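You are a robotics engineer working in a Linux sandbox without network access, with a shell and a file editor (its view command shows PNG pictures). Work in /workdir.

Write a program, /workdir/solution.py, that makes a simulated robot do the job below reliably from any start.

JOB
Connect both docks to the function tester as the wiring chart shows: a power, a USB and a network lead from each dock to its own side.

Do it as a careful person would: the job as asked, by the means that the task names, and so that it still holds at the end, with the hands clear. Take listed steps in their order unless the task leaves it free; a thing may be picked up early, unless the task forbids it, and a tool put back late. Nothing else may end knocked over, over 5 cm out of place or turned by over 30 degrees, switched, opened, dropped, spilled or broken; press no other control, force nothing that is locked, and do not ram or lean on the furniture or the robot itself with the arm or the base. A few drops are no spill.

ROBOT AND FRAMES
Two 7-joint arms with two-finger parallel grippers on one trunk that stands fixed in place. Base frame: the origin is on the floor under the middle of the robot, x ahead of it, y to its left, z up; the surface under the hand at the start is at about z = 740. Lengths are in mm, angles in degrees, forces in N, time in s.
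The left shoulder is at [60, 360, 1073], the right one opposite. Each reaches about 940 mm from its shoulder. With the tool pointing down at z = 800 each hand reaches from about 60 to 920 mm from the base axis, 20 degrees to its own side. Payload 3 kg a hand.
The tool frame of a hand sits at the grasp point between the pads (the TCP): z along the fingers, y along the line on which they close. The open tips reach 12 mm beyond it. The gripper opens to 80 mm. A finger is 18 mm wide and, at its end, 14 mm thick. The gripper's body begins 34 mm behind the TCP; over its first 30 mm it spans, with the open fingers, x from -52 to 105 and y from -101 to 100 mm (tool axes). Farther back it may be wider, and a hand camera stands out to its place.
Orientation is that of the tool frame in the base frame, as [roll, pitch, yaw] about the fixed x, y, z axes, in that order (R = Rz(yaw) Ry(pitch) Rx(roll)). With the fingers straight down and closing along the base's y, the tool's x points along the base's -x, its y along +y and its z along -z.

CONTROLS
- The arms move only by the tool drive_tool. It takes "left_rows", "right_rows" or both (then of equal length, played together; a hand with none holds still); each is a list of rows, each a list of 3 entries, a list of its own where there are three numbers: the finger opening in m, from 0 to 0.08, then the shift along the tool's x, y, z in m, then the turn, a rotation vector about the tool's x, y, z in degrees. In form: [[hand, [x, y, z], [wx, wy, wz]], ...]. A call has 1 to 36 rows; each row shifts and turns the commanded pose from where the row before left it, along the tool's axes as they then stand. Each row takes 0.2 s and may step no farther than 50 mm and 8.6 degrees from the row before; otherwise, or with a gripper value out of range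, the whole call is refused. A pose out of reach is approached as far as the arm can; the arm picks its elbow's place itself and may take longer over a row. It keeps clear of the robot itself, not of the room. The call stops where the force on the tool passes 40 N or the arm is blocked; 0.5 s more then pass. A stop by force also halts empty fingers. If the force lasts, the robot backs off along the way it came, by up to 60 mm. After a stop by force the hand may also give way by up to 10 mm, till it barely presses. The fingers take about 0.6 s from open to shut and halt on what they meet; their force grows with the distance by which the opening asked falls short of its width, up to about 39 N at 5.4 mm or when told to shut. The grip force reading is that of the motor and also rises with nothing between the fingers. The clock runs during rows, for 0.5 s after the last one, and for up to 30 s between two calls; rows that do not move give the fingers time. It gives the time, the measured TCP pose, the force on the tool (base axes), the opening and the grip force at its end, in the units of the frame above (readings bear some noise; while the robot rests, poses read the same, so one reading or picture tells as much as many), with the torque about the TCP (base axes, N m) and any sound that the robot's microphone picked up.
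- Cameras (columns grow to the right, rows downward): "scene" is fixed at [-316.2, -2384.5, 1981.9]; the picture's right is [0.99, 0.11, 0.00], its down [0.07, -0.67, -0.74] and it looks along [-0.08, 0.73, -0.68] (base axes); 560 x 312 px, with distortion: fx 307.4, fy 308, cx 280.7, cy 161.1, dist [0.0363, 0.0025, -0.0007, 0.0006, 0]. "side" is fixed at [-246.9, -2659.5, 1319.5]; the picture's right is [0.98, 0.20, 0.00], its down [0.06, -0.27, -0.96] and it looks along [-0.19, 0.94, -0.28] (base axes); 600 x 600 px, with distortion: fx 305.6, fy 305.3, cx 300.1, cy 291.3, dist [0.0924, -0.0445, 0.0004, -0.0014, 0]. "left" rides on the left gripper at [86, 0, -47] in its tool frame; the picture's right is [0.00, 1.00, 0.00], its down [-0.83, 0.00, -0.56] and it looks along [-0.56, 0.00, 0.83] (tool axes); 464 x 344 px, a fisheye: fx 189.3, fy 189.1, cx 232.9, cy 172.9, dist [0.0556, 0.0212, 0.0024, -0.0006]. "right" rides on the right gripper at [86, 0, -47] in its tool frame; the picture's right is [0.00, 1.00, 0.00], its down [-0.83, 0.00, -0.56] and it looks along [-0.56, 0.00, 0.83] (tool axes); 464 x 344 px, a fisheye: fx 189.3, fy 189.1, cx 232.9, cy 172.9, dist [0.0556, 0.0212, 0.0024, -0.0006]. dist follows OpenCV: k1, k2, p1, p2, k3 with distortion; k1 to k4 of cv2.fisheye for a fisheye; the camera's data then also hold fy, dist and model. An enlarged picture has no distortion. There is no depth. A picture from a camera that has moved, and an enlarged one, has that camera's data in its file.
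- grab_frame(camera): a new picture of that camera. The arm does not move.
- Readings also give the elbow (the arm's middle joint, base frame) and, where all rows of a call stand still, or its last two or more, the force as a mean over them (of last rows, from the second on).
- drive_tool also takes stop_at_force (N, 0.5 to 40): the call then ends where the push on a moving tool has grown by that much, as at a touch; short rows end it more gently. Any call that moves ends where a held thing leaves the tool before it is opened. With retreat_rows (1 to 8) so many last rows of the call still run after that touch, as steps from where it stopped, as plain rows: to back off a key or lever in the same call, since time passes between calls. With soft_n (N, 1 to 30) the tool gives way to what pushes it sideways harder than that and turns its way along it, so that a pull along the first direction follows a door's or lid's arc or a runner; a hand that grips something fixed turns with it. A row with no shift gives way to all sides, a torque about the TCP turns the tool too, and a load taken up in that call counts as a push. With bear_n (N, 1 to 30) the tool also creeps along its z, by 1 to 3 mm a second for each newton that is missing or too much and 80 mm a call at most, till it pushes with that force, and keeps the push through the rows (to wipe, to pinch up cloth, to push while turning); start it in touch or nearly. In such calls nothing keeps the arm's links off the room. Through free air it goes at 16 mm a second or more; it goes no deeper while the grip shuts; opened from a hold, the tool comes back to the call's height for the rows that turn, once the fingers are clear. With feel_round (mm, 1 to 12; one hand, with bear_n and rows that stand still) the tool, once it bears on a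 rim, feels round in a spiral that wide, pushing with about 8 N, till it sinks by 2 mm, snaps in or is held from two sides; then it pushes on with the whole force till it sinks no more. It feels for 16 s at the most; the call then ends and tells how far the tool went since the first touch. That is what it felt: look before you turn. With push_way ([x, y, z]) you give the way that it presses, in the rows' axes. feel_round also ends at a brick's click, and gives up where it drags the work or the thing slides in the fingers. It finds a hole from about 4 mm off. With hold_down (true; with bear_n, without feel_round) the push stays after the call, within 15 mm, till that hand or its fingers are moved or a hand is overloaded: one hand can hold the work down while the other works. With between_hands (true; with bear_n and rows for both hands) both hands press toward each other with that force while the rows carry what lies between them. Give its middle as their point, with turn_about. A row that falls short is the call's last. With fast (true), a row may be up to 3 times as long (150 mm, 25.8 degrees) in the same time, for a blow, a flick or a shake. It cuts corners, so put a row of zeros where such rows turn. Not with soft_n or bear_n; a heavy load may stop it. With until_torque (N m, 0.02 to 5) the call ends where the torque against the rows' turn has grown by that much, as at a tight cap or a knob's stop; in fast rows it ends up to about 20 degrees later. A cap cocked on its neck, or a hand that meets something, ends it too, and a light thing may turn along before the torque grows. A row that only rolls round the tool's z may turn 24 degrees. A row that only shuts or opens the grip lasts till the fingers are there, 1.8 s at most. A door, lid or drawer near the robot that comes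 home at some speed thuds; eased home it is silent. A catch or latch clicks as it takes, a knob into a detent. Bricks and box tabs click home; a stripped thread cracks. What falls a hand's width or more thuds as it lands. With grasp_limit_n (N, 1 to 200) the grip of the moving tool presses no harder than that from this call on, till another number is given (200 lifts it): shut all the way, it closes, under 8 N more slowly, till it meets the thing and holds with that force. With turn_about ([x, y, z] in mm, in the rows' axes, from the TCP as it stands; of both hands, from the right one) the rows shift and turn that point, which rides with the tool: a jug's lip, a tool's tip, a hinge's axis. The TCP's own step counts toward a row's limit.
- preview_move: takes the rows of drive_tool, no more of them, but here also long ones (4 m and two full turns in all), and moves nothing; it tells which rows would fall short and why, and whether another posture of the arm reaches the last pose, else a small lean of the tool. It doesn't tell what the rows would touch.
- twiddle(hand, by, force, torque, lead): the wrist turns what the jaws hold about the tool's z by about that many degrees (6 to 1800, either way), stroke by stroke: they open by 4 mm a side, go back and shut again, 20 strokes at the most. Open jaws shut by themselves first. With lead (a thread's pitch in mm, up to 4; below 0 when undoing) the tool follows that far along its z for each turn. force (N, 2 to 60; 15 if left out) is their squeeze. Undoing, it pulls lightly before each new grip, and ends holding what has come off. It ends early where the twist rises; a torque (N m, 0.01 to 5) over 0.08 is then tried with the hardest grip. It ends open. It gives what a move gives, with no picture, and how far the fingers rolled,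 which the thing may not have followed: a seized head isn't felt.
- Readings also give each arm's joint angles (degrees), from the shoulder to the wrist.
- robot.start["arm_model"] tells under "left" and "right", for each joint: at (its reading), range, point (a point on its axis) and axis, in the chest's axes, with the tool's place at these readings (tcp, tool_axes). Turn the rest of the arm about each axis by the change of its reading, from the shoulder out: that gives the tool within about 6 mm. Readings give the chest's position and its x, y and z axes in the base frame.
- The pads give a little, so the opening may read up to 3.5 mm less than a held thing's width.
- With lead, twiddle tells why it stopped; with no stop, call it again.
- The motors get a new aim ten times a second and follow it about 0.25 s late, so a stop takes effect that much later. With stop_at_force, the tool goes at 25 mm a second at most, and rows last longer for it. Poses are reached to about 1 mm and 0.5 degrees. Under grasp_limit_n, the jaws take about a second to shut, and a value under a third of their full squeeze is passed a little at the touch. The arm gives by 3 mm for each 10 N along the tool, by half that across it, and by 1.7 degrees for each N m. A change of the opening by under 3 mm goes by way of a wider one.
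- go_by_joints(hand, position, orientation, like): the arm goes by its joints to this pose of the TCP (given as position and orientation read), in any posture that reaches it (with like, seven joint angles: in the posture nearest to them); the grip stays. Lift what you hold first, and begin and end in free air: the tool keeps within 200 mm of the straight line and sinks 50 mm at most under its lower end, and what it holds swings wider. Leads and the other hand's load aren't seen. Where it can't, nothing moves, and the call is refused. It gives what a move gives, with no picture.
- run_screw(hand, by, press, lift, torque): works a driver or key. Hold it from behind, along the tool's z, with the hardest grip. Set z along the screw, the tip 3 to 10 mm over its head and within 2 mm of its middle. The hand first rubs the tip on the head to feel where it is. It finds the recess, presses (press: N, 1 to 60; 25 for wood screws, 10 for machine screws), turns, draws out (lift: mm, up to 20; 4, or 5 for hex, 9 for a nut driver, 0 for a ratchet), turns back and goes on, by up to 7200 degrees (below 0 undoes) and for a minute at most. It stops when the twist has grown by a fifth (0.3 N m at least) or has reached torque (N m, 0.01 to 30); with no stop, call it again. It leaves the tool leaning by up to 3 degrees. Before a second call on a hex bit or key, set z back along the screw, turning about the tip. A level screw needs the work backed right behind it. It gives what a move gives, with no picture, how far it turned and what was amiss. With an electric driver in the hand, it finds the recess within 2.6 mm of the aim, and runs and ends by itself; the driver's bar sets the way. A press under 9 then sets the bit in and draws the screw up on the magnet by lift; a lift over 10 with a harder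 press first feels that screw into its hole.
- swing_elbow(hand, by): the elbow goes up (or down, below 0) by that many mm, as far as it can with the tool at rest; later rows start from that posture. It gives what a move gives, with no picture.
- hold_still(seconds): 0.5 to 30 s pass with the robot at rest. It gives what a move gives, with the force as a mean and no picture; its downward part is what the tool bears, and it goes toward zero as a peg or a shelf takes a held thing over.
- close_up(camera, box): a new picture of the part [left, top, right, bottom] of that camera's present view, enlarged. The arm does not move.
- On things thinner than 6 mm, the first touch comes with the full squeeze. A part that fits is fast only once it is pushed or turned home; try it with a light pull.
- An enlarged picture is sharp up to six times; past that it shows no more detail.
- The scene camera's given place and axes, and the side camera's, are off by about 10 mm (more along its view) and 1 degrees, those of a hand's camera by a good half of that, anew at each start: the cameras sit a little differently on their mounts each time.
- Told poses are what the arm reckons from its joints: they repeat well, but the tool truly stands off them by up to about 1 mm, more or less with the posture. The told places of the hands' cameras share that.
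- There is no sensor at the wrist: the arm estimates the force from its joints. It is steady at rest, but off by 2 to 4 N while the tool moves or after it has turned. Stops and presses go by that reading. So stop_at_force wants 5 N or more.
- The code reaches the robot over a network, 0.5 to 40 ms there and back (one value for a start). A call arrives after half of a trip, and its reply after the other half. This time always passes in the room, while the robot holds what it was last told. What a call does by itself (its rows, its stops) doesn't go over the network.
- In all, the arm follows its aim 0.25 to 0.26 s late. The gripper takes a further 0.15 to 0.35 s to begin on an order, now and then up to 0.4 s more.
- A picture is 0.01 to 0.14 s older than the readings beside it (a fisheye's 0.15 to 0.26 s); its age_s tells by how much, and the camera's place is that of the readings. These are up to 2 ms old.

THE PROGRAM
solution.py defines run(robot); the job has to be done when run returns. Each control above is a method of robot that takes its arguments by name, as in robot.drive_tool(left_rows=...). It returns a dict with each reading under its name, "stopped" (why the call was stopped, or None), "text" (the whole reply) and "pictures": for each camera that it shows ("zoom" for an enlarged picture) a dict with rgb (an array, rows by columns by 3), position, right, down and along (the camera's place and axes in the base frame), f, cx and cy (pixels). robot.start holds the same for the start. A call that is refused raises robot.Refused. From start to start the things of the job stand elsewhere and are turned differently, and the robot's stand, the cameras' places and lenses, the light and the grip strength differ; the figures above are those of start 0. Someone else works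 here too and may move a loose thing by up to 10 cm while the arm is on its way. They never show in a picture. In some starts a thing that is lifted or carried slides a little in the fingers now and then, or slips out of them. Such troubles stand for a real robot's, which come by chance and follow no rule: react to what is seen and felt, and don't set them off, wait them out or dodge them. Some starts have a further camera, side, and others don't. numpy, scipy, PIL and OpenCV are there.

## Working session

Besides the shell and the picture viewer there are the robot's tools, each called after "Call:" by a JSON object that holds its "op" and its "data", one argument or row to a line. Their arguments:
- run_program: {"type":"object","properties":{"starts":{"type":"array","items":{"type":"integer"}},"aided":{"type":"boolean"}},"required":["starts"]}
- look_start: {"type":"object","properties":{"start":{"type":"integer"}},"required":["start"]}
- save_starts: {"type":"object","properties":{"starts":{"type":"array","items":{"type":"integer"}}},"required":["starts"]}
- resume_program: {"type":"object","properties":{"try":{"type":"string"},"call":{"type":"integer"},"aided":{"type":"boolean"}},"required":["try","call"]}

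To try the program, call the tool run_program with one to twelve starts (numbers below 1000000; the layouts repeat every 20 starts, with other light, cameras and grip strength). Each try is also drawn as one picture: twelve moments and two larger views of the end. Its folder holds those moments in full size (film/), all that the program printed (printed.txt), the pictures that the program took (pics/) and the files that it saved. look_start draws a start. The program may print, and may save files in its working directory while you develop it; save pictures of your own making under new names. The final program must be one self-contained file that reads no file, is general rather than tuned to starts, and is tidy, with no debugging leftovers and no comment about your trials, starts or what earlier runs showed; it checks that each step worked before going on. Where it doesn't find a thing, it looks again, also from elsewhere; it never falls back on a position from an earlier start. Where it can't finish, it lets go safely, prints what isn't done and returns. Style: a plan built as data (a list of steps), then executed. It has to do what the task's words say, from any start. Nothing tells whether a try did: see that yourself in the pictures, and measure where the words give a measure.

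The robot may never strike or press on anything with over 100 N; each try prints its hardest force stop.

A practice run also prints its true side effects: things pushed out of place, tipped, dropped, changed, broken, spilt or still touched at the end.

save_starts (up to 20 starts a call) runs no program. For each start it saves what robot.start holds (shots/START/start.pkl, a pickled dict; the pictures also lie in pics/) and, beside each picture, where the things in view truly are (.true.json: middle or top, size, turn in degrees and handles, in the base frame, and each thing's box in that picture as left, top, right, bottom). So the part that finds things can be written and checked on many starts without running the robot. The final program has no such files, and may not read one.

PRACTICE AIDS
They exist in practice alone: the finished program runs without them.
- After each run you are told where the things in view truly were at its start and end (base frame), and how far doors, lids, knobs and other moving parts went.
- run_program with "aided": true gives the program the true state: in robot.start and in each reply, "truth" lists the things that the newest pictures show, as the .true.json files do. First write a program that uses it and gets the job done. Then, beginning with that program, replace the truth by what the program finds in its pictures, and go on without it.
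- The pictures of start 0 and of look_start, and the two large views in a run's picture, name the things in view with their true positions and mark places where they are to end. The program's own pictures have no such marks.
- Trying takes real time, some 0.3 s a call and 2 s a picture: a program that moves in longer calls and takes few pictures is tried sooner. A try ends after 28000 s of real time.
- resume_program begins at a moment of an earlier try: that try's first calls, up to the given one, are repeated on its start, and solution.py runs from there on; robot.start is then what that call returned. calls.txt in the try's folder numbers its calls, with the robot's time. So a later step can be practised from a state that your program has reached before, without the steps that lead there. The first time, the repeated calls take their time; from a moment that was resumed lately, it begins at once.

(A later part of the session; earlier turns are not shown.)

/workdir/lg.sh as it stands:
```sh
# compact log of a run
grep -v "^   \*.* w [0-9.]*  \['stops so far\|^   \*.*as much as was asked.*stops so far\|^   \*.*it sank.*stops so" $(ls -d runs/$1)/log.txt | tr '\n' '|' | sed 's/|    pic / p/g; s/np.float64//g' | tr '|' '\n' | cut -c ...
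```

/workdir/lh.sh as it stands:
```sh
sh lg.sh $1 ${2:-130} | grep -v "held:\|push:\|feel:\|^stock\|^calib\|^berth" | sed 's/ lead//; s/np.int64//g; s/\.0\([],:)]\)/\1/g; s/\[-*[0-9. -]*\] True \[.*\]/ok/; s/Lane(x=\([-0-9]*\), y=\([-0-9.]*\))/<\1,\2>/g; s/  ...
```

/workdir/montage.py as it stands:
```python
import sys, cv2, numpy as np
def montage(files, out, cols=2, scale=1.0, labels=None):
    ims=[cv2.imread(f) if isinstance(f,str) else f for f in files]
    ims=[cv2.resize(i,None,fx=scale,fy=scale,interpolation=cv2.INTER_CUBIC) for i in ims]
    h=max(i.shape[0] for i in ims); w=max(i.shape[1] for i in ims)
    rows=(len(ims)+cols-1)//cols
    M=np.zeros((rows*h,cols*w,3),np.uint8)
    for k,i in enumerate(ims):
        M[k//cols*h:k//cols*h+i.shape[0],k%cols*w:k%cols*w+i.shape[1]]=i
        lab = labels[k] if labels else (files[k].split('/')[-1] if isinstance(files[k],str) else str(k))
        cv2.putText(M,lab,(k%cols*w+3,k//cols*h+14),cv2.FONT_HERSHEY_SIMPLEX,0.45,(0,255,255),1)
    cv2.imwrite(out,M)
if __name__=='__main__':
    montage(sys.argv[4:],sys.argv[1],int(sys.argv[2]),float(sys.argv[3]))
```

```bash
cd /workdir; sh lh.sh 033_start74 400 | grep -v "^== [rl].[Un].* plug .* ok p[0-9]*$\|^inspect\|^    pic" | cut -c1-250 | sed 's/\( p[0-9]*\) p[0-9 p]*\( p[0-9]*\)$/\1..\2/' | head -90
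```

```text
lay out r.net [<-75,-254>, <-50,-335>]  p127
== r.net (23,-367 -30°) (51,-323 -30°) lift r.at [ -96. -245.] to <-75,-254> G cost 1.2 open 18 yaw 28 z 0.6 width 2.0 p143 p162
== r.net (-70,-287 0°) (-71,-230 6°)
lay out l.USB [<-60,319>, <-50,345>]  p172
== l.USB (-149,240 24°) (-171,287 24°) p175 move l.USB (-171,287 25°) by 17.0 at 4.0 G cost 0.6 open 29 yaw 25 z 0.0 width 15.9 L (-70,343 0°) p196
== l.USB (-138,236 -42°) (-69,342 0°) p199 move l.USB (-139,237 -41° 0.89) by 17.0 at 4.0 G cost 0.0 open 29 yaw -41 z 0.4 width 15.9 L (-86,285 0° 0.89) p220
== l.USB (-84,284 0°) (-69,341 -6°)
lay out r.USB [<-155,-54>, <-100,-55>] covered p230
== r.USB (-94,-71 -18°) (-79,-19 -12°) lift r.at [-244.    2.] to <-155,-54> G cost 0.0 open 18 yaw 76 z -0.4 width 2.6 p246
  taken <-155,-54> p251 p277
== r.USB (-99,192 0°) (-103,256 0°) p281.. p309
lay out l.pow [<-155,54>, <-100,45>]  p320
== l.pow (-58,15 54°) (-64,43 54°)
  topple l.0 0 [ 0.81 -0.59 -0.  ] [np.float32(1.1299195), np.float32(1.2780011)] p332
== l.pow (-48,7 48° 1.24) (-57,33 72°) lift l.at [-105. -132.] to <-155,54> G cost 0.0 open 18 yaw -3 z 0.2 width 3.1 p350 p374
== l.pow (-124,86 -6°) (-166,85 -18° 1.14)
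lay out r.pow [<-100,-154>, <-50,-355>]  p384.. p409
== r.pow (-153,16 -6°) (-222,92 168° 1.04) p415
!! 415 sort_out right: the plug is no longer where it was p419.. p446
lay out r.USB [<-155,-54>, <-100,-55>]  p451
== r.USB (-99,192 0°) (-103,257 0°) lift r.at [-264.  223.] to <-155,-54> G cost 0.0 open 18 yaw 99 z -0.0 width 2.0 p476 p496
== r.USB (-154,-87 0°) (-159,-22 0°)
lay out r.pow [<-100,-154>, <-50,-355>] covered p499.. p524
== r.pow (-152,16 -6°) (-224,93 168° 1.03) p530
!! 530 sort_out right: the plug is no longer where it was p534.. p561
lay out r.pow [<-100,-154>, <-50,-355>] covered p573.. p598
== r.pow (-153,16 -6°) (-224,92 168° 1.00) p604
!! 604 sort_out right: the plug is no longer where it was p608.. p635
lay out r.pow [<-100,-154>, <-50,-355>] covered p647.. p672
== r.pow (-152,16 -6°) (-222,92 168° 1.04) p678
!! 678 sort_out right: the plug is no longer where it was p682.. p709
lay out l.pow [<-50,405>, <-50,-355>] covered p715
== l.pow (-165,85 -18° 1.13) (-124,86 -6°) p719 move l.pow (-170,87 161°) by 12.0 at 4.0 G cost 2.6 open 33 yaw -175 z 10.6 width 10.7 L (-110,40 -95°) p751
== l.pow (-94,38 78°) (-125,97 0°) p755 move l.pow (-125,97 -1°) by 12.0 at 4.0 G cost 4.4 open 67 yaw -61 z 1.5 width 11.0 L (-78,130 0°) p779
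== l.pow (-94,38 78°) (-75,130 0°) p782.. p810
lay out r.pow [<-100,-154>, <-50,-355>]  p815
== r.pow (-168,28 90°) (-94,37 78°) lift r.at [-128. -129.] to <-100,-154> G cost 0.6 open 18 yaw 180 z -0.3 width 2.6 p836 p855
== r.pow (-102,-186 0°) (-112,-108 0°)
lay out l.pow [<-155,54>, <-100,45>]  p865.. p894
== l.pow (-77,129 0° 0.00) (-75,130 0°)
  topple l.0 -14 [-0.08  1.    0.  ] [np.float32(1.094764), np.float32(1.2318702)] p908.. p937
== l.pow (-111,135 -6°) (-75,130 0° 0.00) lift l.at [-257.  112.] to <-155,54> G cost 5.2 open 18 yaw -170 z 3.1 width 0.0
!! 950 sort_out right: the fingers shut to 0.0 mm instead of 4 mm p968.. p995
lay out l.pow [<-155,54>, <-100,45>]  p1000.. p1029
== l.pow (-112,135 -6°) (-113,135 -6° 0.00) p1034 move l.pow (-113,135 -7°) by 12.0 at 4.0 G cost 1.7 open 33 yaw -31 z 0.8 width 11.0 L (-68,98 0°) p1056.. p1085
== l.pow (-72,98 -18°) (-112,135 -6° 0.00) p1091 move l.pow (-73,99 -17°) by 12.0 at 4.0 G cost 0.0 open 24 yaw -17 z 1.0 width 11.0 L (-68,56 0°) p1111.. p1140
== l.pow (-80,58 -24°) (-112,135 -6° 0.00)
lay out l.pow [<-155,54>, <-100,45>]  p1146.. p1175
== l.pow (-80,58 -24°) (-112,135 -6° 0.00) lift l.at [-256.  108.] to <-155,54> G cost 4.6 open 18 yaw -15 z -0.3 width 0.0
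!! 1185 sort_out right: the fingers shut to 0.0 mm instead of 4 mm p1203.. p1230
lay out l.pow [<-155,54>, <-100,45>]  p1236.. p1265
== l.pow (-81,58 -24°) (-80,58 -24° 0.00) lift l.at [-256.  111.] to <-155,54> G cost 6.3 open 18 yaw -13 z 0.1 width 2.1
   * 1277 l [301.1 111.1 861. ] F [ -5.3   0.1 -15.5] w 2.0 stopped (l.hand): the force on the tool passed its limit at 42 N (the re 
!! 1277 sort_out right: the l.arm was stopped on its way
   * 1285 l [319.4 156.2 996.5] F [ 0.1  1.1 -0.5] w 45.9  ['heard: thud'] p1295.. p1322
lay out l.net [<-50,405>, <-100,185>]  p1327
== l.net (-145,159 6° 1.25) (-139,178 0° 1.23) p1331 move l.net (-144,160 7°) by 4.0 at 32.0 G cost 3.0 open 16 yaw 7 z 3.7 width 2.0 L (-86,140 0°) p1352
== l.net (-88,139 18°) (-139,177 6°) p1356 move l.net (-140,176 2°) by 15.0 at 4.0 G cost 0.0 open 27 yaw 2 z 0.4 width 14.2 L (-86,198 0°) p1376
== l.net (-88,138 18°) (-85,198 6°) p1386
== r.pow (-102,-187 0°) (-112,-109 0°) p1389 plug (-112,-109 -3°) -> -104.0 0.0 G cost 0.0 open 24 yaw -3 z 1.1 width 11.0 ok p1416
== r.pow [-184] (-98,-190 -30°) p1419 plug (-98,-189 -27°) -> -184.0 0.0 G cost 0.0 open 24 yaw -27 z 1.0 width 11.0 ok p1447
== r.USB [-68] (-151,-26 72°) p1548 plug (-151,-26 73° 0.89) -> -68.0 0.0 G cost 0.0 open 29 yaw 73 z 0.7 width 15.9 ok p1581 p1585
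== l.USB [220] (-70,326 66°) p1703 plug (-70,324 65°) -> 220.0 1.5 G cost 1.5 open 39 yaw 41 z 1.1 width 15.9 ok p1737.. p1766
== l.pow (-216,111 -18°) (-217,123 -6° 0.00) p1772 plug (-217,111 -17°) -> 104.0 None move l.pow (-217,111 -17°) by 12.0 at 4.0 G cost 0.5 open 24 yaw -17 z 0.7 width 11.0 L (-171,79 0°) p1791.. p1821
== l.pow (-171,81 -12°) (-217,123 -6° 0.00) p1828 plug (-171,81 -11°) -> 104.0 0.0 G cost 0.0 open 24 yaw -11 z 0.9 width 11.2 ok p1858.. p1888
== l.pow [184] (-217,123 -6° 0.00)
!! 1888 connect l.pow: no loose plug of the l.power lead was found p1893.. p1922
== l.pow [184] (-217,123 -6° 0.00)
!! 1922 connect l.pow: no loose plug of the l.power lead was found p1927.. p1957
== l.pow [184] (-217,123 -6° 0.00)
!! 1957 connect l.pow: no loose plug of the l.power lead was found p1962.. p1991
== l.pow [184] (-217,123 -6° 0.00)
!! 1991 connect l.pow: no loose plug of the l.power lead was found p1996.. p2025
== l.pow [184] (-217,123 -6° 0.00)
!! 2025 connect l.pow: no loose plug of the l.power lead was found p2030.. p2059
== l.pow [184] (-217,123 -6° 0.00)
!! 2059 connect l.pow: no loose plug of the l.power lead was found p2064.. p2093
== l.pow [184] (-217,123 -6° 0.00)
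!! 2093 connect l.pow: no loose plug of the l.power lead was found p2098.. p2127
== l.pow [184] (-217,123 -6° 0.00)
!! 2127 connect l.pow: no loose plug of the l.power lead was found p2132.. p2161
== l.pow [184] (-217,123 -6° 0.00)
!! 2161 connect l.pow: no loose plug of the l.power lead was found p2166.. p2195
== l.pow [184] (-217,123 -6° 0.00)
!! 2195 connect l.pow: no loose plug of the l.power lead was found p2200.. p2229
== l.pow [184] (-217,123 -6° 0.00)
!! 2229 connect l.pow: no loose plug of the l.power lead was found p2234.. p2263
== l.pow [184] (-217,123 -6° 0.00)
!! 2263 connect l.pow: no loose plug of the l.power lead was found p2269 p2273
```

```bash
cd /workdir && ls && wc -l src/*.py && cat build.sh && cat lh.sh && cat pics.py
```

```text
__pycache__
base.py
build.sh
cal.py
dev.py
ds.py
e1.py
e2.py
e3.py
e4.py
e5.py
e6.py
e7.py
e8.py
e9.py
ed.py
gj.py
kin.py
last.sh
lay.py
lg.sh
lh.sh
mkx.py
montage.py
pan.json
pics
pics.py
runs
shots
solution.py
src
src_v1
src_v3
src_v4
src_v5
src_v6a
src_v6b
src_v7
start0
t1.py
t10.py
t11.py
t12.py
t13.py
t14.py
t15.py
t16.py
t17.py
t18.py
t19.py
t2.py
t20.py
t21.py
t22.py
t23.py
t24.py
t25.py
t26.py
t27.py
t28.py
t29.py
t3.py
t30.py
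t31.py
t4.py
t5.py
t6.py
t7.py
t8.py
t9.py
v
vis.py
    24 src/dbg.py
   158 src/p0.py
   169 src/p1.py
   116 src/p2.py
   225 src/p3.py
   849 src/p4.py
    37 src/x_bight.py
    52 src/x_link.py
    67 src/x_phys.py
    22 src/x_probe.py
    31 src/x_survey.py
    71 src/x_tol.py
    13 src/x_top.py
    65 src/x_tray.py
  1899 total
cd /workdir/src; cat p0.py p1.py p2.py p3.py p4.py dbg.py > ../solution.py; python3 -m py_compile ../solution.py
sh lg.sh $1 ${2:-130} | grep -v "held:\|push:\|feel:\|^stock\|^calib\|^berth" | sed 's/ lead//; s/np.int64//g; s/\.0\([],:)]\)/\1/g; s/\[-*[0-9. -]*\] True \[.*\]/ok/; s/Lane(x=\([-0-9]*\), y=\([-0-9.]*\))/<\1,\2>/g; s/ \[-*[0-9]*, -*[0-9]*\] (/ (/; s/ 1\.[34][0-9])/)/g; s/ 0\.9[0-9])/)/g; s/right /r./g; s/left /l./g; s/network/net/; s/power/pow/' | tr '\n' '|' | sed 's/|  grasp:/ G/g; s/|  bear://g; s/|  lay down at/ L/g; s/|  lift [a-zA-Z.]* / lift /g; s/| plug/ plug/g; s/|  move/ move/g; s/ p[0-9]* p[0-9]* p[0-9]* ok/ ok/g' | tr '|' '\n'
"""python3 pics.py RUN cols scale call... : montage of the zoom pictures taken at those calls (a-b for ranges)"""
import sys, glob, os, json, cv2, numpy as np
from montage import montage
def table(run):
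    D = glob.glob('runs/%s' % run)[0]
    calls = [int(l.split()[1]) for l in open(D + '/log.txt') if l.startswith('    pic')]
    files = sorted(glob.glob(D + '/pics/*_zoom.png'), key=lambda f: int(os.path.basename(f).split('_')[0]))
    return dict(zip(calls, files[len(files) - len(calls):]))
def picture(f):
    p = json.load(open(f[:-4] + '.json'))
    p = {k: (np.array(v) if isinstance(v, list) else v) for k, v in p.items()}
    p['rgb'] = cv2.imread(f)[..., ::-1].copy()
    return p
if __name__ == '__main__':
    T = table(sys.argv[1]); want = []
    for a in sys.argv[4:]:
        lo, hi = (a.split('-') * 2)[:2] if '-' in a else (a, a)
        want += [c for c in T if int(lo) <= c <= int(hi)]
    ims = []
    for c in want:
        im = cv2.imread(T[c]); s = float(sys.argv[3]) * 448 / max(im.shape[:2])
        ims.append(cv2.resize(im, None, fx=s, fy=s, interpolation=cv2.INTER_AREA if s < 1 else cv2.INTER_CUBIC))
    montage(ims, 'v/a.png', int(sys.argv[2]), 1, [str(c) for c in want])
```

```bash
cd /workdir && cat src/p4.py
```

```text
# ---------------------------------------------------------------- leads on the mat

class Lead:
    """One side's lead of one kind, with its sockets and its loose plugs as they were last seen."""

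    def __init__(self, hand, kind):
        self.hand, self.kind, self.side = hand, kind, SIDES[hand]
        self.sockets = [self.side * y for y in kind.sockets]
        self.empty = list(self.sockets)
        self.plugs = []    # one for each empty socket; one that was not seen scores 0
        self.berth = None  # the lane in which it waits to be connected
        self.failed = []   # grasps that have led nowhere
        self.handled = 0   # how often it was reached for

    def __str__(self):
        return "%s %s lead" % (self.hand, self.kind.name)

    def unseen_plug(self, panel, y, x=-80):
        return Plug(self.kind, panel.point(x, y, self.kind.body[2] / 2 - SOCKET_HEIGHT), panel.yaw, 0.0)

    def covers(self, panel, plug):
        """How far a plug, with room for the fingers at its sides, reaches under the arc of this lead."""
        room = np.vstack([corners((-14, 6), 48, 0), (24, 0, 0)]) @ turn("z", plug.yaw).T
        x, y, _ = np.moveaxis(panel.local(plug.middle[..., None, :] + room), -1, 0)
        depth, across, half = x + self.kind.sag, abs(y - np.mean(self.sockets)), np.ptp(self.sockets) / 2
        slope = (half - 25) / (self.kind.sag - 65)
        return np.min([depth, half - across, (25 + slope * depth - across) / np.hypot(1, slope)], axis=0).max(-1)

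    def misses(self, pose, opening):
        """How much a grasp has in common with those that have led nowhere."""
        gaps = [(np.linalg.norm(pose.position - old.pose.position), np.linalg.norm(pose.rotation - old.pose.rotation),
                 abs(opening - old.opening)) for old in self.failed]
        return sum(0.5 * (shift < 6) * (1 + (spread < 2)) + 0.5 * (shift < 40 and spin < 0.2)
                   for shift, spin, spread in gaps)

    def front(self):
        return np.mean([plug.middle for plug in self.plugs], axis=0)

    def stands_upright(self):
        """Tells whether the bend stands on edge, so that from above both halves of the cable run together there."""
        links = list(zip(*(plug.course[21:27] for plug in self.plugs)))
        return len(self.plugs) == 2 and len(links) > 1 and all(np.linalg.norm(one.point - other.point) < 30 for one, other in links)

    def lies_on(self, other):
        return any(lies_over(mine, theirs) for mine in self.plugs for theirs in other.plugs)

    def blocks(self, panel, lane):
        x, y, _ = panel.local(np.vstack([outline(plug) for plug in self.plugs])).T
        return lane.contains(x, y).any()


def crowding(first, second):
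    """How much two plugs, each with the cable behind it, are in the way of gripping each other."""
    total = 0.0
    for one, other in ((first, second), (second, first)):
        along, across, _ = np.moveaxis((other.middle - one.middle) @ turn("z", one.yaw), -1, 0)
        total = total + np.maximum(0, 40 - np.hypot(along - np.clip(along, -130, 25), across))
    return total


def outline(plug):
    """Points along a plug and its traced cable."""
    return np.array([plug.middle + 18 * heading(plug.yaw), plug.middle] + [link.point for link in plug.course])


def pair_misfit(first, second):
    """How unlike two plugs look to the ends of one lead, whose traced halves meet or leave the mat side by side."""
    return apart(first, second) / 4 + min(np.linalg.norm(outline(one) - outline(other)[-1], axis=1).min()
                                          for one, other in ((first, second), (second, first)))


def apart(first, second):
    return np.linalg.norm((first.middle - second.middle)[:2])


def merged(plugs):
    """The best sighting of each plug."""
    kept = []
    for plug in sorted(plugs, key=lambda plug: -min(plug.score, 1.3) - len(plug.course) / 500):
        if all(other.kind is not plug.kind or apart(plug, other) > 16 for other in kept):
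            kept.append(plug)
    return kept


def matched(known, ranges, seen):
    """For each known plug the sighting within its range that fits it best, or None."""
    costs = np.ones((len(known), len(seen) + len(known)))
    for (row, old), (column, new) in product(enumerate(known), enumerate(seen)):
        ruled_out = old.kind is not new.kind or apart(old, new) > ranges[row]
        costs[row, column] = apart(old, new) / 500 + 3 * max(0, 1.15 - new.score) + 9 * ruled_out
    return [seen[column] if column < len(seen) else None for column in linear_sum_assignment(costs)[1]]


# ---------------------------------------------------------------- the job

# Views of the sockets for calibration: y aimed at, half width shown, distance, yaw, elevation, tilt, roll.
SURVEY_VIEWS = ((140, 135, 260, 0, 38, 15, 0), (140, 135, 220, 25, 35, 15, 0), (140, 135, 220, -25, 35, 15, 0),
                (140, 135, 220, 0, 35, 15, 20), (140, 135, 220, 0, 35, 15, -20), (140, 135, 210, 0, 50, -10, 0),
                (70, 55, 170, 0, 28, 20, 0), (220, 55, 170, 0, 28, 20, 0))

# Places of the camera over an arm's own half of the mat (x, y, height); the first two cover most of it.
LOOKOUTS = ((-190, 60, 290), (-190, 280, 290), (-40, 340, 290), (-130, 170, 250), (-130, -60, 290), (-200, 380, 250))

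# Lanes where a lead can wait while its berth is taken; beside the docks they reach further ahead.
SPARE_LANES = [Lane(x, y) for y in range(-375, 420, 20) for x in (-100, -50, 0) if abs(y) > 330 or x < -60]

# Tilts that the hand may have when it grips the middle of a cable.
LEANS = (0, 14, -14, 28, -28)


class Job:
    """The actions of the plan; each takes an arm and a lead, and raises Trouble where it fails."""

    def __init__(self, robot):
        self.arms = {hand: Arm(robot, hand) for hand in SIDES}
        self.leads = [Lead(hand, kind) for hand in ("right", "left") for kind in KINDS.values()]
        self.panel = None
        self.active = None   # the arm that is at work; the other is parked
        self.sightings = []  # the loose plugs on the whole mat, while nothing has moved since they were seen

    def seated(self):
        return {y: lead.kind for lead in self.leads for y in lead.sockets if y not in lead.empty}

    def connected(self):
        return [lead for lead in self.leads if not lead.empty]

    # ------------------------------------------------------------ moving about

    def room(self, arm, pose, opening):
        """The gap between the hand at a pose and the fixtures or the seated plugs."""
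        plugs = [((-kind.body[0] - 6, 0), (y - kind.body[1] / 2, y + kind.body[1] / 2), SOCKET_HEIGHT + kind.body[2] / 2)
                 for y, kind in self.seated().items()]
        return clearance(arm.panel, FIXTURES + plugs, pose, opening)

    def is_clear(self, arm, poses, opening, margin=1.0):
        way = [poses[0]] + [pose for leg in zip(poses, poses[1:]) for pose in waypoints(*leg, 12.0, 6.0)]
        return all(self.room(arm, pose, opening) > margin for pose in way)

    def fly(self, arm, pose):
        """Takes the empty hand to a pose, above the height of the devices."""
        floor = (self.panel.mat_z if self.panel else BENCH_Z) + 150
        way = [shifted(end, (floor - end.position[2]) * UP) for end in (arm.aim, pose) if end.position[2] < floor - 5]
        arm.travel(*way, pose)

    def park(self, arm, _):
        middle = self.panel.origin[1] if self.panel else 0.0
        self.fly(arm, Pose(np.array([390.0, middle + 330 * arm.side, 1420.0]), tool_axes()))

    def take(self, hand):
        """The arm of one side, with the other one out of its way."""
        if self.active is not self.arms[hand]:
            self.park(next(arm for arm in self.arms.values() if arm.hand != hand), None)
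            self.active = self.arms[hand]
        return self.active

    def look_from(self, arm, poses, points):
        """An enlarged picture of some points from the first of the poses that the arm reaches, or None."""
        for pose in poses:
            if arm.reaches(pose):
                self.fly(arm, pose)
                arm.settle()
                return arm.look_at(points)
        return None

    def down_at(self, spot, rotation):
        """The pose over a spot where the fingertips are just clear of the mat, by both arms' measure."""
        mat_z = np.mean([arm.panel.mat_z for arm in self.arms.values()])
        return Pose(np.array([*spot[:2], mat_z + abs(rotation[2]) @ (9, 0, 12) + 0.7]), rotation)

    def lower(self, arm, spot, thickness):
        """Lets the fingertips down to a thing on the mat, or to just above whatever they meet."""
        goal = self.down_at(spot, arm.aim.rotation).position + 0.8 * (thickness > 2 * CABLE) * UP
        last_bit = [Pose(goal + height * UP, arm.aim.rotation) for height in (*np.arange(14.5, 2, -1.5), 1.6, 1, 0.5, 0, 0)]
        if arm.slide(goal + 16 * UP, step=5, stop_at_force=9) or arm.drive(last_bit, stop_at_force=6):
            arm.slide(np.array([*spot[:2], arm.pose.position[2] + 0.7]), rest=1)

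    def let_go(self, arm):
        """Lays down whatever the hand holds and lifts the hand clear of the leads."""
        if not all(arm.panel for arm in self.arms.values()):
            return
        x, y, z = arm.panel.local(arm.pose.position)
        if arm.is_loaded() and z > TIP + 8 - SOCKET_HEIGHT:
            if x > -60 and abs(y) < 320:
                arm.slide(arm.panel.point(-60, y, z), step=5, stop_at_force=15)
            self.lower(arm, arm.aim.position, arm.width)
        if arm.opening == 0:
            arm.grip(arm.width + 8 if arm.is_loaded() else 20.0)
            arm.slide(arm.aim.position + 16 * UP, step=5, stop_at_force=20)
            wide = [opening for opening in (46.0, 38.0) if self.room(arm, arm.aim, opening) > 2]
            arm.grip(max(wide + [30.0]))  # a plug that swings round may wedge itself between the fingers
        rise = arm.panel.mat_z + 100 - arm.aim.position[2]
        if rise > 0:
            arm.slide(arm.aim.position + rise * UP, step=8, stop_at_force=20)

    # ------------------------------------------------------------ looking

    def survey(self, arm, _):
        """Finds the sockets and measures how the arm's camera sits."""
        rough = self.panel or self.search_panel(arm)
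        arm.chain.elbow_room = rough.origin[1] + WALL - 135 if arm.side > 0 else 520.0
        views = []
        for y, half, distance, yaw, elevation, tilt, roll in SURVEY_VIEWS:
            middle = rough.point(0, arm.side * y)
            pose = aimed(middle, distance, rough.yaw + arm.side * yaw, elevation, tilt, arm.side * roll)
            if arm.reaches(pose):
                arm.travel(pose)
                arm.settle()
                views.append(arm.look_at(middle + corners([0], 2 * half, 40) @ rough.axes.T))
        arm.mount, arm.panel = calibrate(views, rough, arm.side)
        self.panel = arm.panel
        arm.grip(30.0)

    def search_panel(self, arm):
        for x, y, z, tilt in ((420, 60, 960, 18), (460, 150, 980, 15), (400, 0, 1020, 12)):
            arm.travel(Pose(np.array([x, arm.side * y, z], float), tool_axes(0, tilt)))
            arm.settle()
            try:
                return locate_panel(arm.look())
            except Trouble:
                continue
        raise Trouble("the sockets were not found")

    def overviews(self, arm, lookouts):
        """Yields a chart of what is in sight from one lookout after the other."""
        for x, y, height in lookouts:
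            spot = arm.panel.point(x, arm.side * y, height)
            middle = arm.panel.point(x + 60, arm.side * y, -SOCKET_HEIGHT)
            view = self.look_from(arm, [aimed(spot, 0, arm.panel.yaw, 90, tilt) for tilt in (-8, -16)],
                                  middle + corners((-150, 150), 300, 0) @ arm.panel.axes.T)
            if view:
                yield Chart(arm.panel, view, middle, 220)

    def loose_plugs(self, chart):
        return [plug for kind in KINDS.values() for plug in chart.plugs(kind, [
            chart.panel.point(x, y) for y, other in self.seated().items() if other is kind for x in (-10, -30)])]

    def take_stock(self, arm, _):
        """Notes where the plugs lie on the arm's half of the mat."""
        for _, chart in zip(range(3), self.overviews(arm, LOOKOUTS)):
            self.sightings = merged(self.sightings + [plug for plug in self.loose_plugs(chart) if plug.score > 0.95])

    def share_out(self):
        """Pairs the sighted plugs into leads and gives each side those nearer to it."""
        for kind in KINDS.values():
            plugs = [plug for plug in self.sightings if plug.kind is kind][:4]
            groups = min(([list(order[:2]), list(order[2:])] for order in permutations(plugs)),
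                         key=lambda groups: sum(pair_misfit(*group) for group in groups if len(group) == 2))
            groups = [group for group in groups if group]
            for lead in [lead for lead in self.leads if lead.kind is kind]:
                outward = [lead.side * self.panel.local(group[0].middle)[1] for group in groups]
                mine = groups[np.argmax(outward)] if len(groups) == 2 or sum(outward) > 0 else []
                lead.plugs = (mine + [plug._replace(score=0.0, course=()) for plug in mine]
                              + [lead.unseen_plug(self.panel, y) for y in lead.sockets])[:2]
                note("stock", lead, brief(self.panel, lead.plugs))

    def ranked(self, lead):
        """The places of a lead's loose plugs in the panel's frame; it sorts them from right to left."""
        lead.plugs.sort(key=lambda plug: self.panel.local(plug.middle)[1])
        return self.panel.local(np.array([plug.middle for plug in lead.plugs]))

    def look_round(self, arm, lead):
        """Looks over the mat till a lead's loose plugs are in sight, and notes where they lie; returns the last chart."""
        x, y, _ = self.ranked(lead).mean(0)
        slots = [(other, index) for other in self.leads for index in range(len(other.plugs))]
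        known, seen = [other.plugs[index] for other, index in slots], []
        lookout = (np.clip(x - 90, -200, -110), np.clip(arm.side * y, 0, 320), 290)
        chart = None
        for chart in self.overviews(arm, (lookout,) + LOOKOUTS):
            seen = merged(seen + self.loose_plugs(chart))
            now = matched(known, [500 if other is lead else 130 for other, _ in slots], seen)
            for (other, index), old, new in zip(slots, known, now):
                if other is lead:
                    other.plugs[index] = new or old._replace(score=0.0)
                elif new and new.score > SURE:
                    other.plugs[index] = new
            if all(plug.score > SURE for plug in lead.plugs):
                break
        note("==", lead, lead.empty, brief(arm.panel, lead.plugs))
        if chart is None or not any(plug.score for plug in lead.plugs):
            raise Trouble("no loose plug of the %s was found" % lead)
        return chart
< truncated lines 283-569 >
...ind) for chart in charts) and self.way_down(lift, lane)
            if way and self.is_usable(lead, lane):
                middle = arm.panel.point(lane.x - 70, lane.y, -SOCKET_HEIGHT)
                arm.travel(way[0])
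                arm.settle()
                charts.append(Chart(arm.panel, arm.look_at(middle + corners((-120, 120), 240, 0)), middle, 160))
                if not charts[-1].is_taken(lane, lead.kind):
                    return lane, way
                note("  taken", lane)
        return lanes[0], self.way_down(lift, lanes[0])

    def draw_forward(self, arm, lead, lane):
        """Pulls a lead by its plugs ahead and toward a lane, so that its middle comes onto the mat or out from among others."""
        places = self.ranked(lead)
        x, y, _ = places.mean(0)
        aside = np.clip(lane.y - y, -50, 50) * (abs(lane.y - y) < 120)
        for index in np.argsort(places[:, 0] - places[:, 1] * aside / 50):
            wish = (np.clip(x + 45, -85, -50), y + aside + (index - 0.5) * SPAN)
            if np.linalg.norm(self.ranked(lead)[index, :2] - wish) > 15:
                self.move_plug(arm, lead, [(index, self.examine(arm, lead, index), wish)])
                self.look_round(arm, lead)

    def topple(self, lead):
        """Pushes an upright bend over, toward the plug of its upper half, which looks the thicker."""
        lower, upper = sorted(lead.plugs, key=lambda plug: np.median([link.shown for link in plug.course[8:20]]))
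        spot = lower.course[22].point
        across = heading(bearing(lead.front() - spot) + 90)
        across *= np.sign(across @ (upper.middle - lower.middle))
        for hand, yaw, tilt in product(sorted(SIDES, key=lambda hand: hand != lead.hand), (0, 45, -45, 90, -90), LEANS):
            rotation = tool_axes(self.panel.yaw + yaw, tilt)
            start, end = (shifted(self.down_at(spot + way * across, rotation), 7 * UP) for way in (-36, 40))
            if self.is_open(self.arms[hand], [shifted(start, 70 * UP), start, end]):
                arm = self.take(hand)
                note("  topple", hand, yaw, tilt, across, [np.median([link.shown for link in plug.course[8:20]]) for plug in (lower, upper)])
                arm.grip(4.0)
                self.fly(arm, shifted(start, 70 * UP))
                if not arm.slide(start.position, step=5, stop_at_force=8):
                    arm.slide(end.position, step=5, stop_at_force=8)
                self.let_go(arm)
                return self.look_for(lead)
        raise Trouble("the bend of the %s is out of reach" % lead)

    def lay_out(self, lead, lanes):
        """Moves a lead into one of the lanes, or at least nearer to being lifted."""
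        lead.handled += 1
        chart = self.look_for(lead)
        if lead.stands_upright():
            chart = self.topple(lead)
        lifts = list(islice(self.lifts(lead, self.middle_grips(lead, chart), lead.front()), 24))
        lane, lift = next(((lane, lift) for lane in lanes[:16] if lifts and self.is_usable(lead, lane)
                           for lift in lifts if self.way_down(lift, lane)), (None, None))
        if lift is None:
            return self.draw_forward(self.active, lead, lanes[0])
        arm = self.take(lift.arm.hand)
        note("  lift", lead, arm.hand, "at", arm.panel.local(lift.grasp.pose.position)[:2].round(), "to", lane)
        self.seize(arm, lead, lift.grasp)
        if arm.slide(lift.way[0].position, step=5, stop_at_force=10):
            raise Trouble("the lead is caught" if arm.is_loaded() else "the lead slipped from the fingers")
        arm.travel(*lift.way[1:])
        lane, way = self.seek_lane(lead, lift, lanes[lanes.index(lane):])
        arm.travel(*way)
        if not arm.is_loaded():
            raise Trouble("the lead slipped from the fingers")
        lead.plugs = [lead.unseen_plug(self.panel, lane.y + half, lane.x) for half in (-SPAN / 2, SPAN / 2)]
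        lead.failed.clear()
        self.let_go(arm)
        self.look_for(lead)

    def sort_out(self, *_):
        """Lays every lead out in its berth, and takes stock anew after whatever may have dragged other leads along."""
        while True:
            if not self.sightings:
                for hand in sorted(SIDES, key=lambda hand: hand != self.active.hand):
                    self.take_stock(self.take(hand), None)
                self.share_out()
            move = self.next_lead()
            if move is None:
                return
            known, self.sightings = self.sightings, []
            covered = any(other.lies_on(move[0]) for other in self.leads if other is not move[0])
            note("lay out", move[0], move[1][:2], "covered" * covered)
            self.lay_out(*move)
            if not covered:
                self.sightings = known

    # ------------------------------------------------------------ plugging in

    def home_pose(self, arm, kind, socket, height, pitch=0.0):
        """Where the hand is when a plug is seated that it holds with this height of the tip and this pitch."""
        tip = np.array([HOLD_BACK + kind.body[0] / 2 + kind.nose[0], 0.0, height])
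        offset = arm.panel.axes @ turn("y", pitch) @ tip
        return Pose(arm.panel.point(kind.nose[0], socket) - offset, tool_axes(arm.panel.yaw, TILT - pitch))

    def line_up(self, arm, kind, socket, height):
        """Brings the held plug before its socket, measures how it sits in the fingers and returns the home pose."""
        home, inward, shots = self.home_pose(arm, kind, socket, height), arm.panel.inward, []
        for back, rise in ((45, 27), (24, 14), (15, 0)):
            pose = shifted(home, rise * UP - (kind.nose[0] + back) * inward)
            if not shots:
                self.carry(arm, pose)
            elif arm.slide(pose.position, step=5, rest=1, stop_at_force=12):
                raise Trouble("the way to the socket is blocked")
            frame = arm.pose.position + (corners((-12, 20), 26, 30) + (height - 2) * UP) @ held_frame(arm.pose).T
            view = arm.look_at(frame)
            shots.append((view, arm.pose_in(view)))
        if not arm.holds(kind.body[1]):
            raise Trouble("the plug has slipped in the fingers")
        height, pitch = measure_held(shots, kind, height) or (height, 0.0)
        for left_over in (2.0, 4.0, 6.0):
            home = self.home_pose(arm, kind, socket, height, pitch - np.clip(pitch, -left_over, left_over))
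            if abs(pitch) < 12 and clearance(arm.panel, FIXTURES, home, kind.body[1]) > 1:
                return home
        raise Trouble("the plug sits askew in the fingers")

    def push_home(self, arm, kind, home):
        """Pushes the held plug into the socket, feeling for it if need be; tells whether it snapped in."""
        inward, snaps = arm.panel.inward, arm.snaps
        arm.slide(home.position - (kind.nose[0] + 5) * inward, home.rotation, step=3, rest=1, stop_at_force=10)
        arm.slide(home.position + 4 * inward, step=0.8, rest=1, stop_at_force=12)
        note("  push:", (arm.panel.local(arm.pose.position) - arm.panel.local(home.position)).round(1), arm.snaps > snaps, arm.force)
        if arm.snaps == snaps:
            arm.bear(inward, 13, feel_round=4)
            note("  feel:", (arm.panel.local(arm.pose.position) - arm.panel.local(home.position)).round(1), arm.snaps > snaps, arm.force)
        if arm.snaps > snaps or (home.position - arm.pose.position) @ inward < kind.nose[0] - 3:
            arm.bear(inward, 17)
            note("  bear:", (arm.panel.local(arm.pose.position) - arm.panel.local(home.position)).round(1), arm.snaps > snaps, arm.force)
        return arm.snaps > snaps

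    def release(self, arm, kind):
        """Takes the push off a seated plug, opens and lifts the hand away."""
        arm.slide(arm.pose.position - 0.3 * arm.panel.inward, rest=1)
        arm.grip(kind.body[1] + 5)
        arm.slide(arm.aim.position + 55 * UP - 12 * arm.panel.inward, step=8)

    def insert(self, arm, kind, socket):
        height = kind.body[2] / 2 - min(arm.pose.position[2] - arm.panel.mat_z, TIP + 6)
        for _ in range(2):
            if self.push_home(arm, kind, self.line_up(arm, kind, socket, height)):
                return
            arm.slide(arm.pose.position - 22 * arm.panel.inward, step=3)
        raise Trouble("the plug did not snap in")

    def next_moves(self, lead):
        """Which plug may go into which socket now, best first; a plug never passes its mate, or the cable would kink."""
        places, sockets = self.ranked(lead)[:, 1], sorted(lead.empty)
        if len(sockets) == 1:
            return [(0, sockets[0])]
        passing = (sockets[0] - places[1], places[0] - sockets[1])
        indices = sorted((index for index in (0, 1) if lead.plugs[index].score), key=passing.__getitem__)
        return [(index, sockets[index]) for index in indices if index == indices[0] or passing[index] < -30]

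    def plug_in(self, arm, lead):
        """Plugs one end of a lead in, or moves it to where it can be picked up for that."""
        kind, awkward = lead.kind, []
        for index, socket in self.next_moves(lead):
            chart = self.examine(arm, lead, index)
            plug = lead.plugs[index]
            x, y, _ = self.panel.local(plug.middle)
            wish = (np.clip(x, -170, -115), y + np.clip(socket - y, -30, 30))
            tries = sum(np.linalg.norm(old.pose.position - plug.middle) < 30 for old in lead.failed)
            grasp = self.best_grasp(arm, lead, chart, plug, True) if tries < 2 else None
            note(" plug", brief(arm.panel, [plug]), "->", socket, grasp and round(grasp.cost, 1))
            if grasp:
                break
            awkward.append((index, chart, wish))
        else:
            return self.move_plug(arm, lead, awkward)
        self.pick_up(arm, lead, index, grasp)
        try:
            self.insert(arm, kind, socket)
        except Trouble:
            if arm.is_loaded():
                self.lay_down(arm, lead, index, grasp, wish)
            raise
        lead.empty.remove(socket)
        lead.plugs.pop(index)
        lead.failed.clear()
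        self.release(arm, kind)

    def connect(self, arm, lead):
        """Plugs both ends of a lead in; before that it moves any lead away that has strayed under its arc."""
        while lead.empty:
            lead.handled += 1
            if lead.handled > 28:
                raise Trouble("no way was found to plug it in")
            self.look_round(arm, lead)
            strays = [other for other in self.leads if other is not lead and len(other.empty) == 2
                      and any(lead.covers(self.panel, plug) > 6 for plug in other.plugs)]
            strays = [other for other in strays if other.handled < 8]
            strays += [lead] * (lead.stands_upright() and lead.handled < 9)
            if strays and len(lead.empty) == 2:
                self.lay_out(strays[0], [strays[0].berth])
            else:
                self.plug_in(arm, lead)
            self.take(lead.hand)

    # ------------------------------------------------------------ checking

    def reseat(self, arm, kind, socket, gap):
        """Grips a plug in its socket and pushes it home; tells whether there was one."""
        hold = shifted(self.home_pose(arm, kind, socket, kind.body[2] / 2 - TIP - 1), -gap * arm.panel.inward)
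        arm.grip(kind.body[1] + 6)
        self.fly(arm, shifted(hold, 45 * UP - 10 * arm.panel.inward))
        arm.slide(hold.position, step=3, rest=1, stop_at_force=8)
        arm.grip(0.0)
        there = arm.holds(kind.body[1])
        if there:
            arm.slide(hold.position + (gap + 3) * arm.panel.inward, step=0.8, rest=1, stop_at_force=12)
            arm.bear(arm.panel.inward, 17)
        self.release(arm, kind)
        return there

    def inspect(self, arm, _):
        """Looks at every plug of one side from above, and puts right what has come loose."""
        leads, gaps = [lead for lead in self.leads if lead.hand == arm.hand], {}
        for y in KINDS["USB"].sockets:
            middle = arm.panel.point(-8, arm.side * y)
            view = self.look_from(arm, [aimed(middle, 205, arm.panel.yaw, elevation, tilt) for elevation, tilt
                                        in ((90, -12), (90, 0), (86, 4), (84, 8))],
                                  middle + corners((-80, 10), 110, 0) @ arm.panel.axes.T)
            if view is None:
                raise Trouble("the sockets cannot be seen from above")
            gaps.update({socket: seating_gap(view, arm.panel, kind, socket)
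                         for socket, kind in self.seated().items() if abs(socket - arm.side * y) < 40})
        note("inspect", gaps)
        loose = [socket for socket, gap in gaps.items() if gap is None or gap > 0.8]
        if not loose and not any(lead.empty for lead in leads):
            return
        for lead in leads:
            for socket in set(loose) & set(lead.sockets):
                if not self.reseat(arm, lead.kind, socket, min(gaps[socket] or 0.0, lead.kind.nose[0])):
                    lead.empty.append(socket)
                    lead.plugs.append(lead.unseen_plug(arm.panel, socket))
            self.connect(arm, lead)
        raise Trouble("not every plug was seen in its seat")


# ---------------------------------------------------------------- the plan

def survey_plan():
    return [Step(action, hand, None, 3) for hand in SIDES for action in ("survey", "take_stock")]


def wiring_plan(job):
    plan = [Step("sort_out", job.active.hand, None, 20)]
    for hand in ("right", "left"):
        plan += [Step("connect", hand, lead, 12) for lead in job.leads if lead.hand == hand]
        plan += [Step("inspect", hand, None, 5)]
    return plan + [Step("inspect", "right", None, 5), Step("park", "right", None, 3)]


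def execute(job, plan):
    """Carries out the steps, letting go safely after each failed try; returns the steps that never worked."""
    undone = []
    for step in plan:
        for _ in range(step.tries):
            try:
                getattr(job, step.action)(job.take(step.hand), step.lead)
                break
            except Trouble as trouble:
                print("%s %s: %s" % (step.action, step.lead or step.hand, trouble))
            try:
                job.let_go(job.active)
            except Trouble as trouble:
                print("letting go: %s" % trouble)
        else:
            undone.append(step)
    return undone


def run(robot):
    job = Job(robot)
    note_job(job)
    undone = execute(job, survey_plan())
    if all(arm.panel for arm in job.arms.values()):
        job.share_out()
        job.allot_berths()
        undone = execute(job, wiring_plan(job))
    remarks = ["the %s is not plugged in" % lead for lead in job.leads if lead.empty]
    remarks += ["%s %s" % (step.action, step.hand) for step in undone if step.lead is None]
    print("Not done: " + "; ".join(remarks) if remarks else "All six leads are plugged in.")
```

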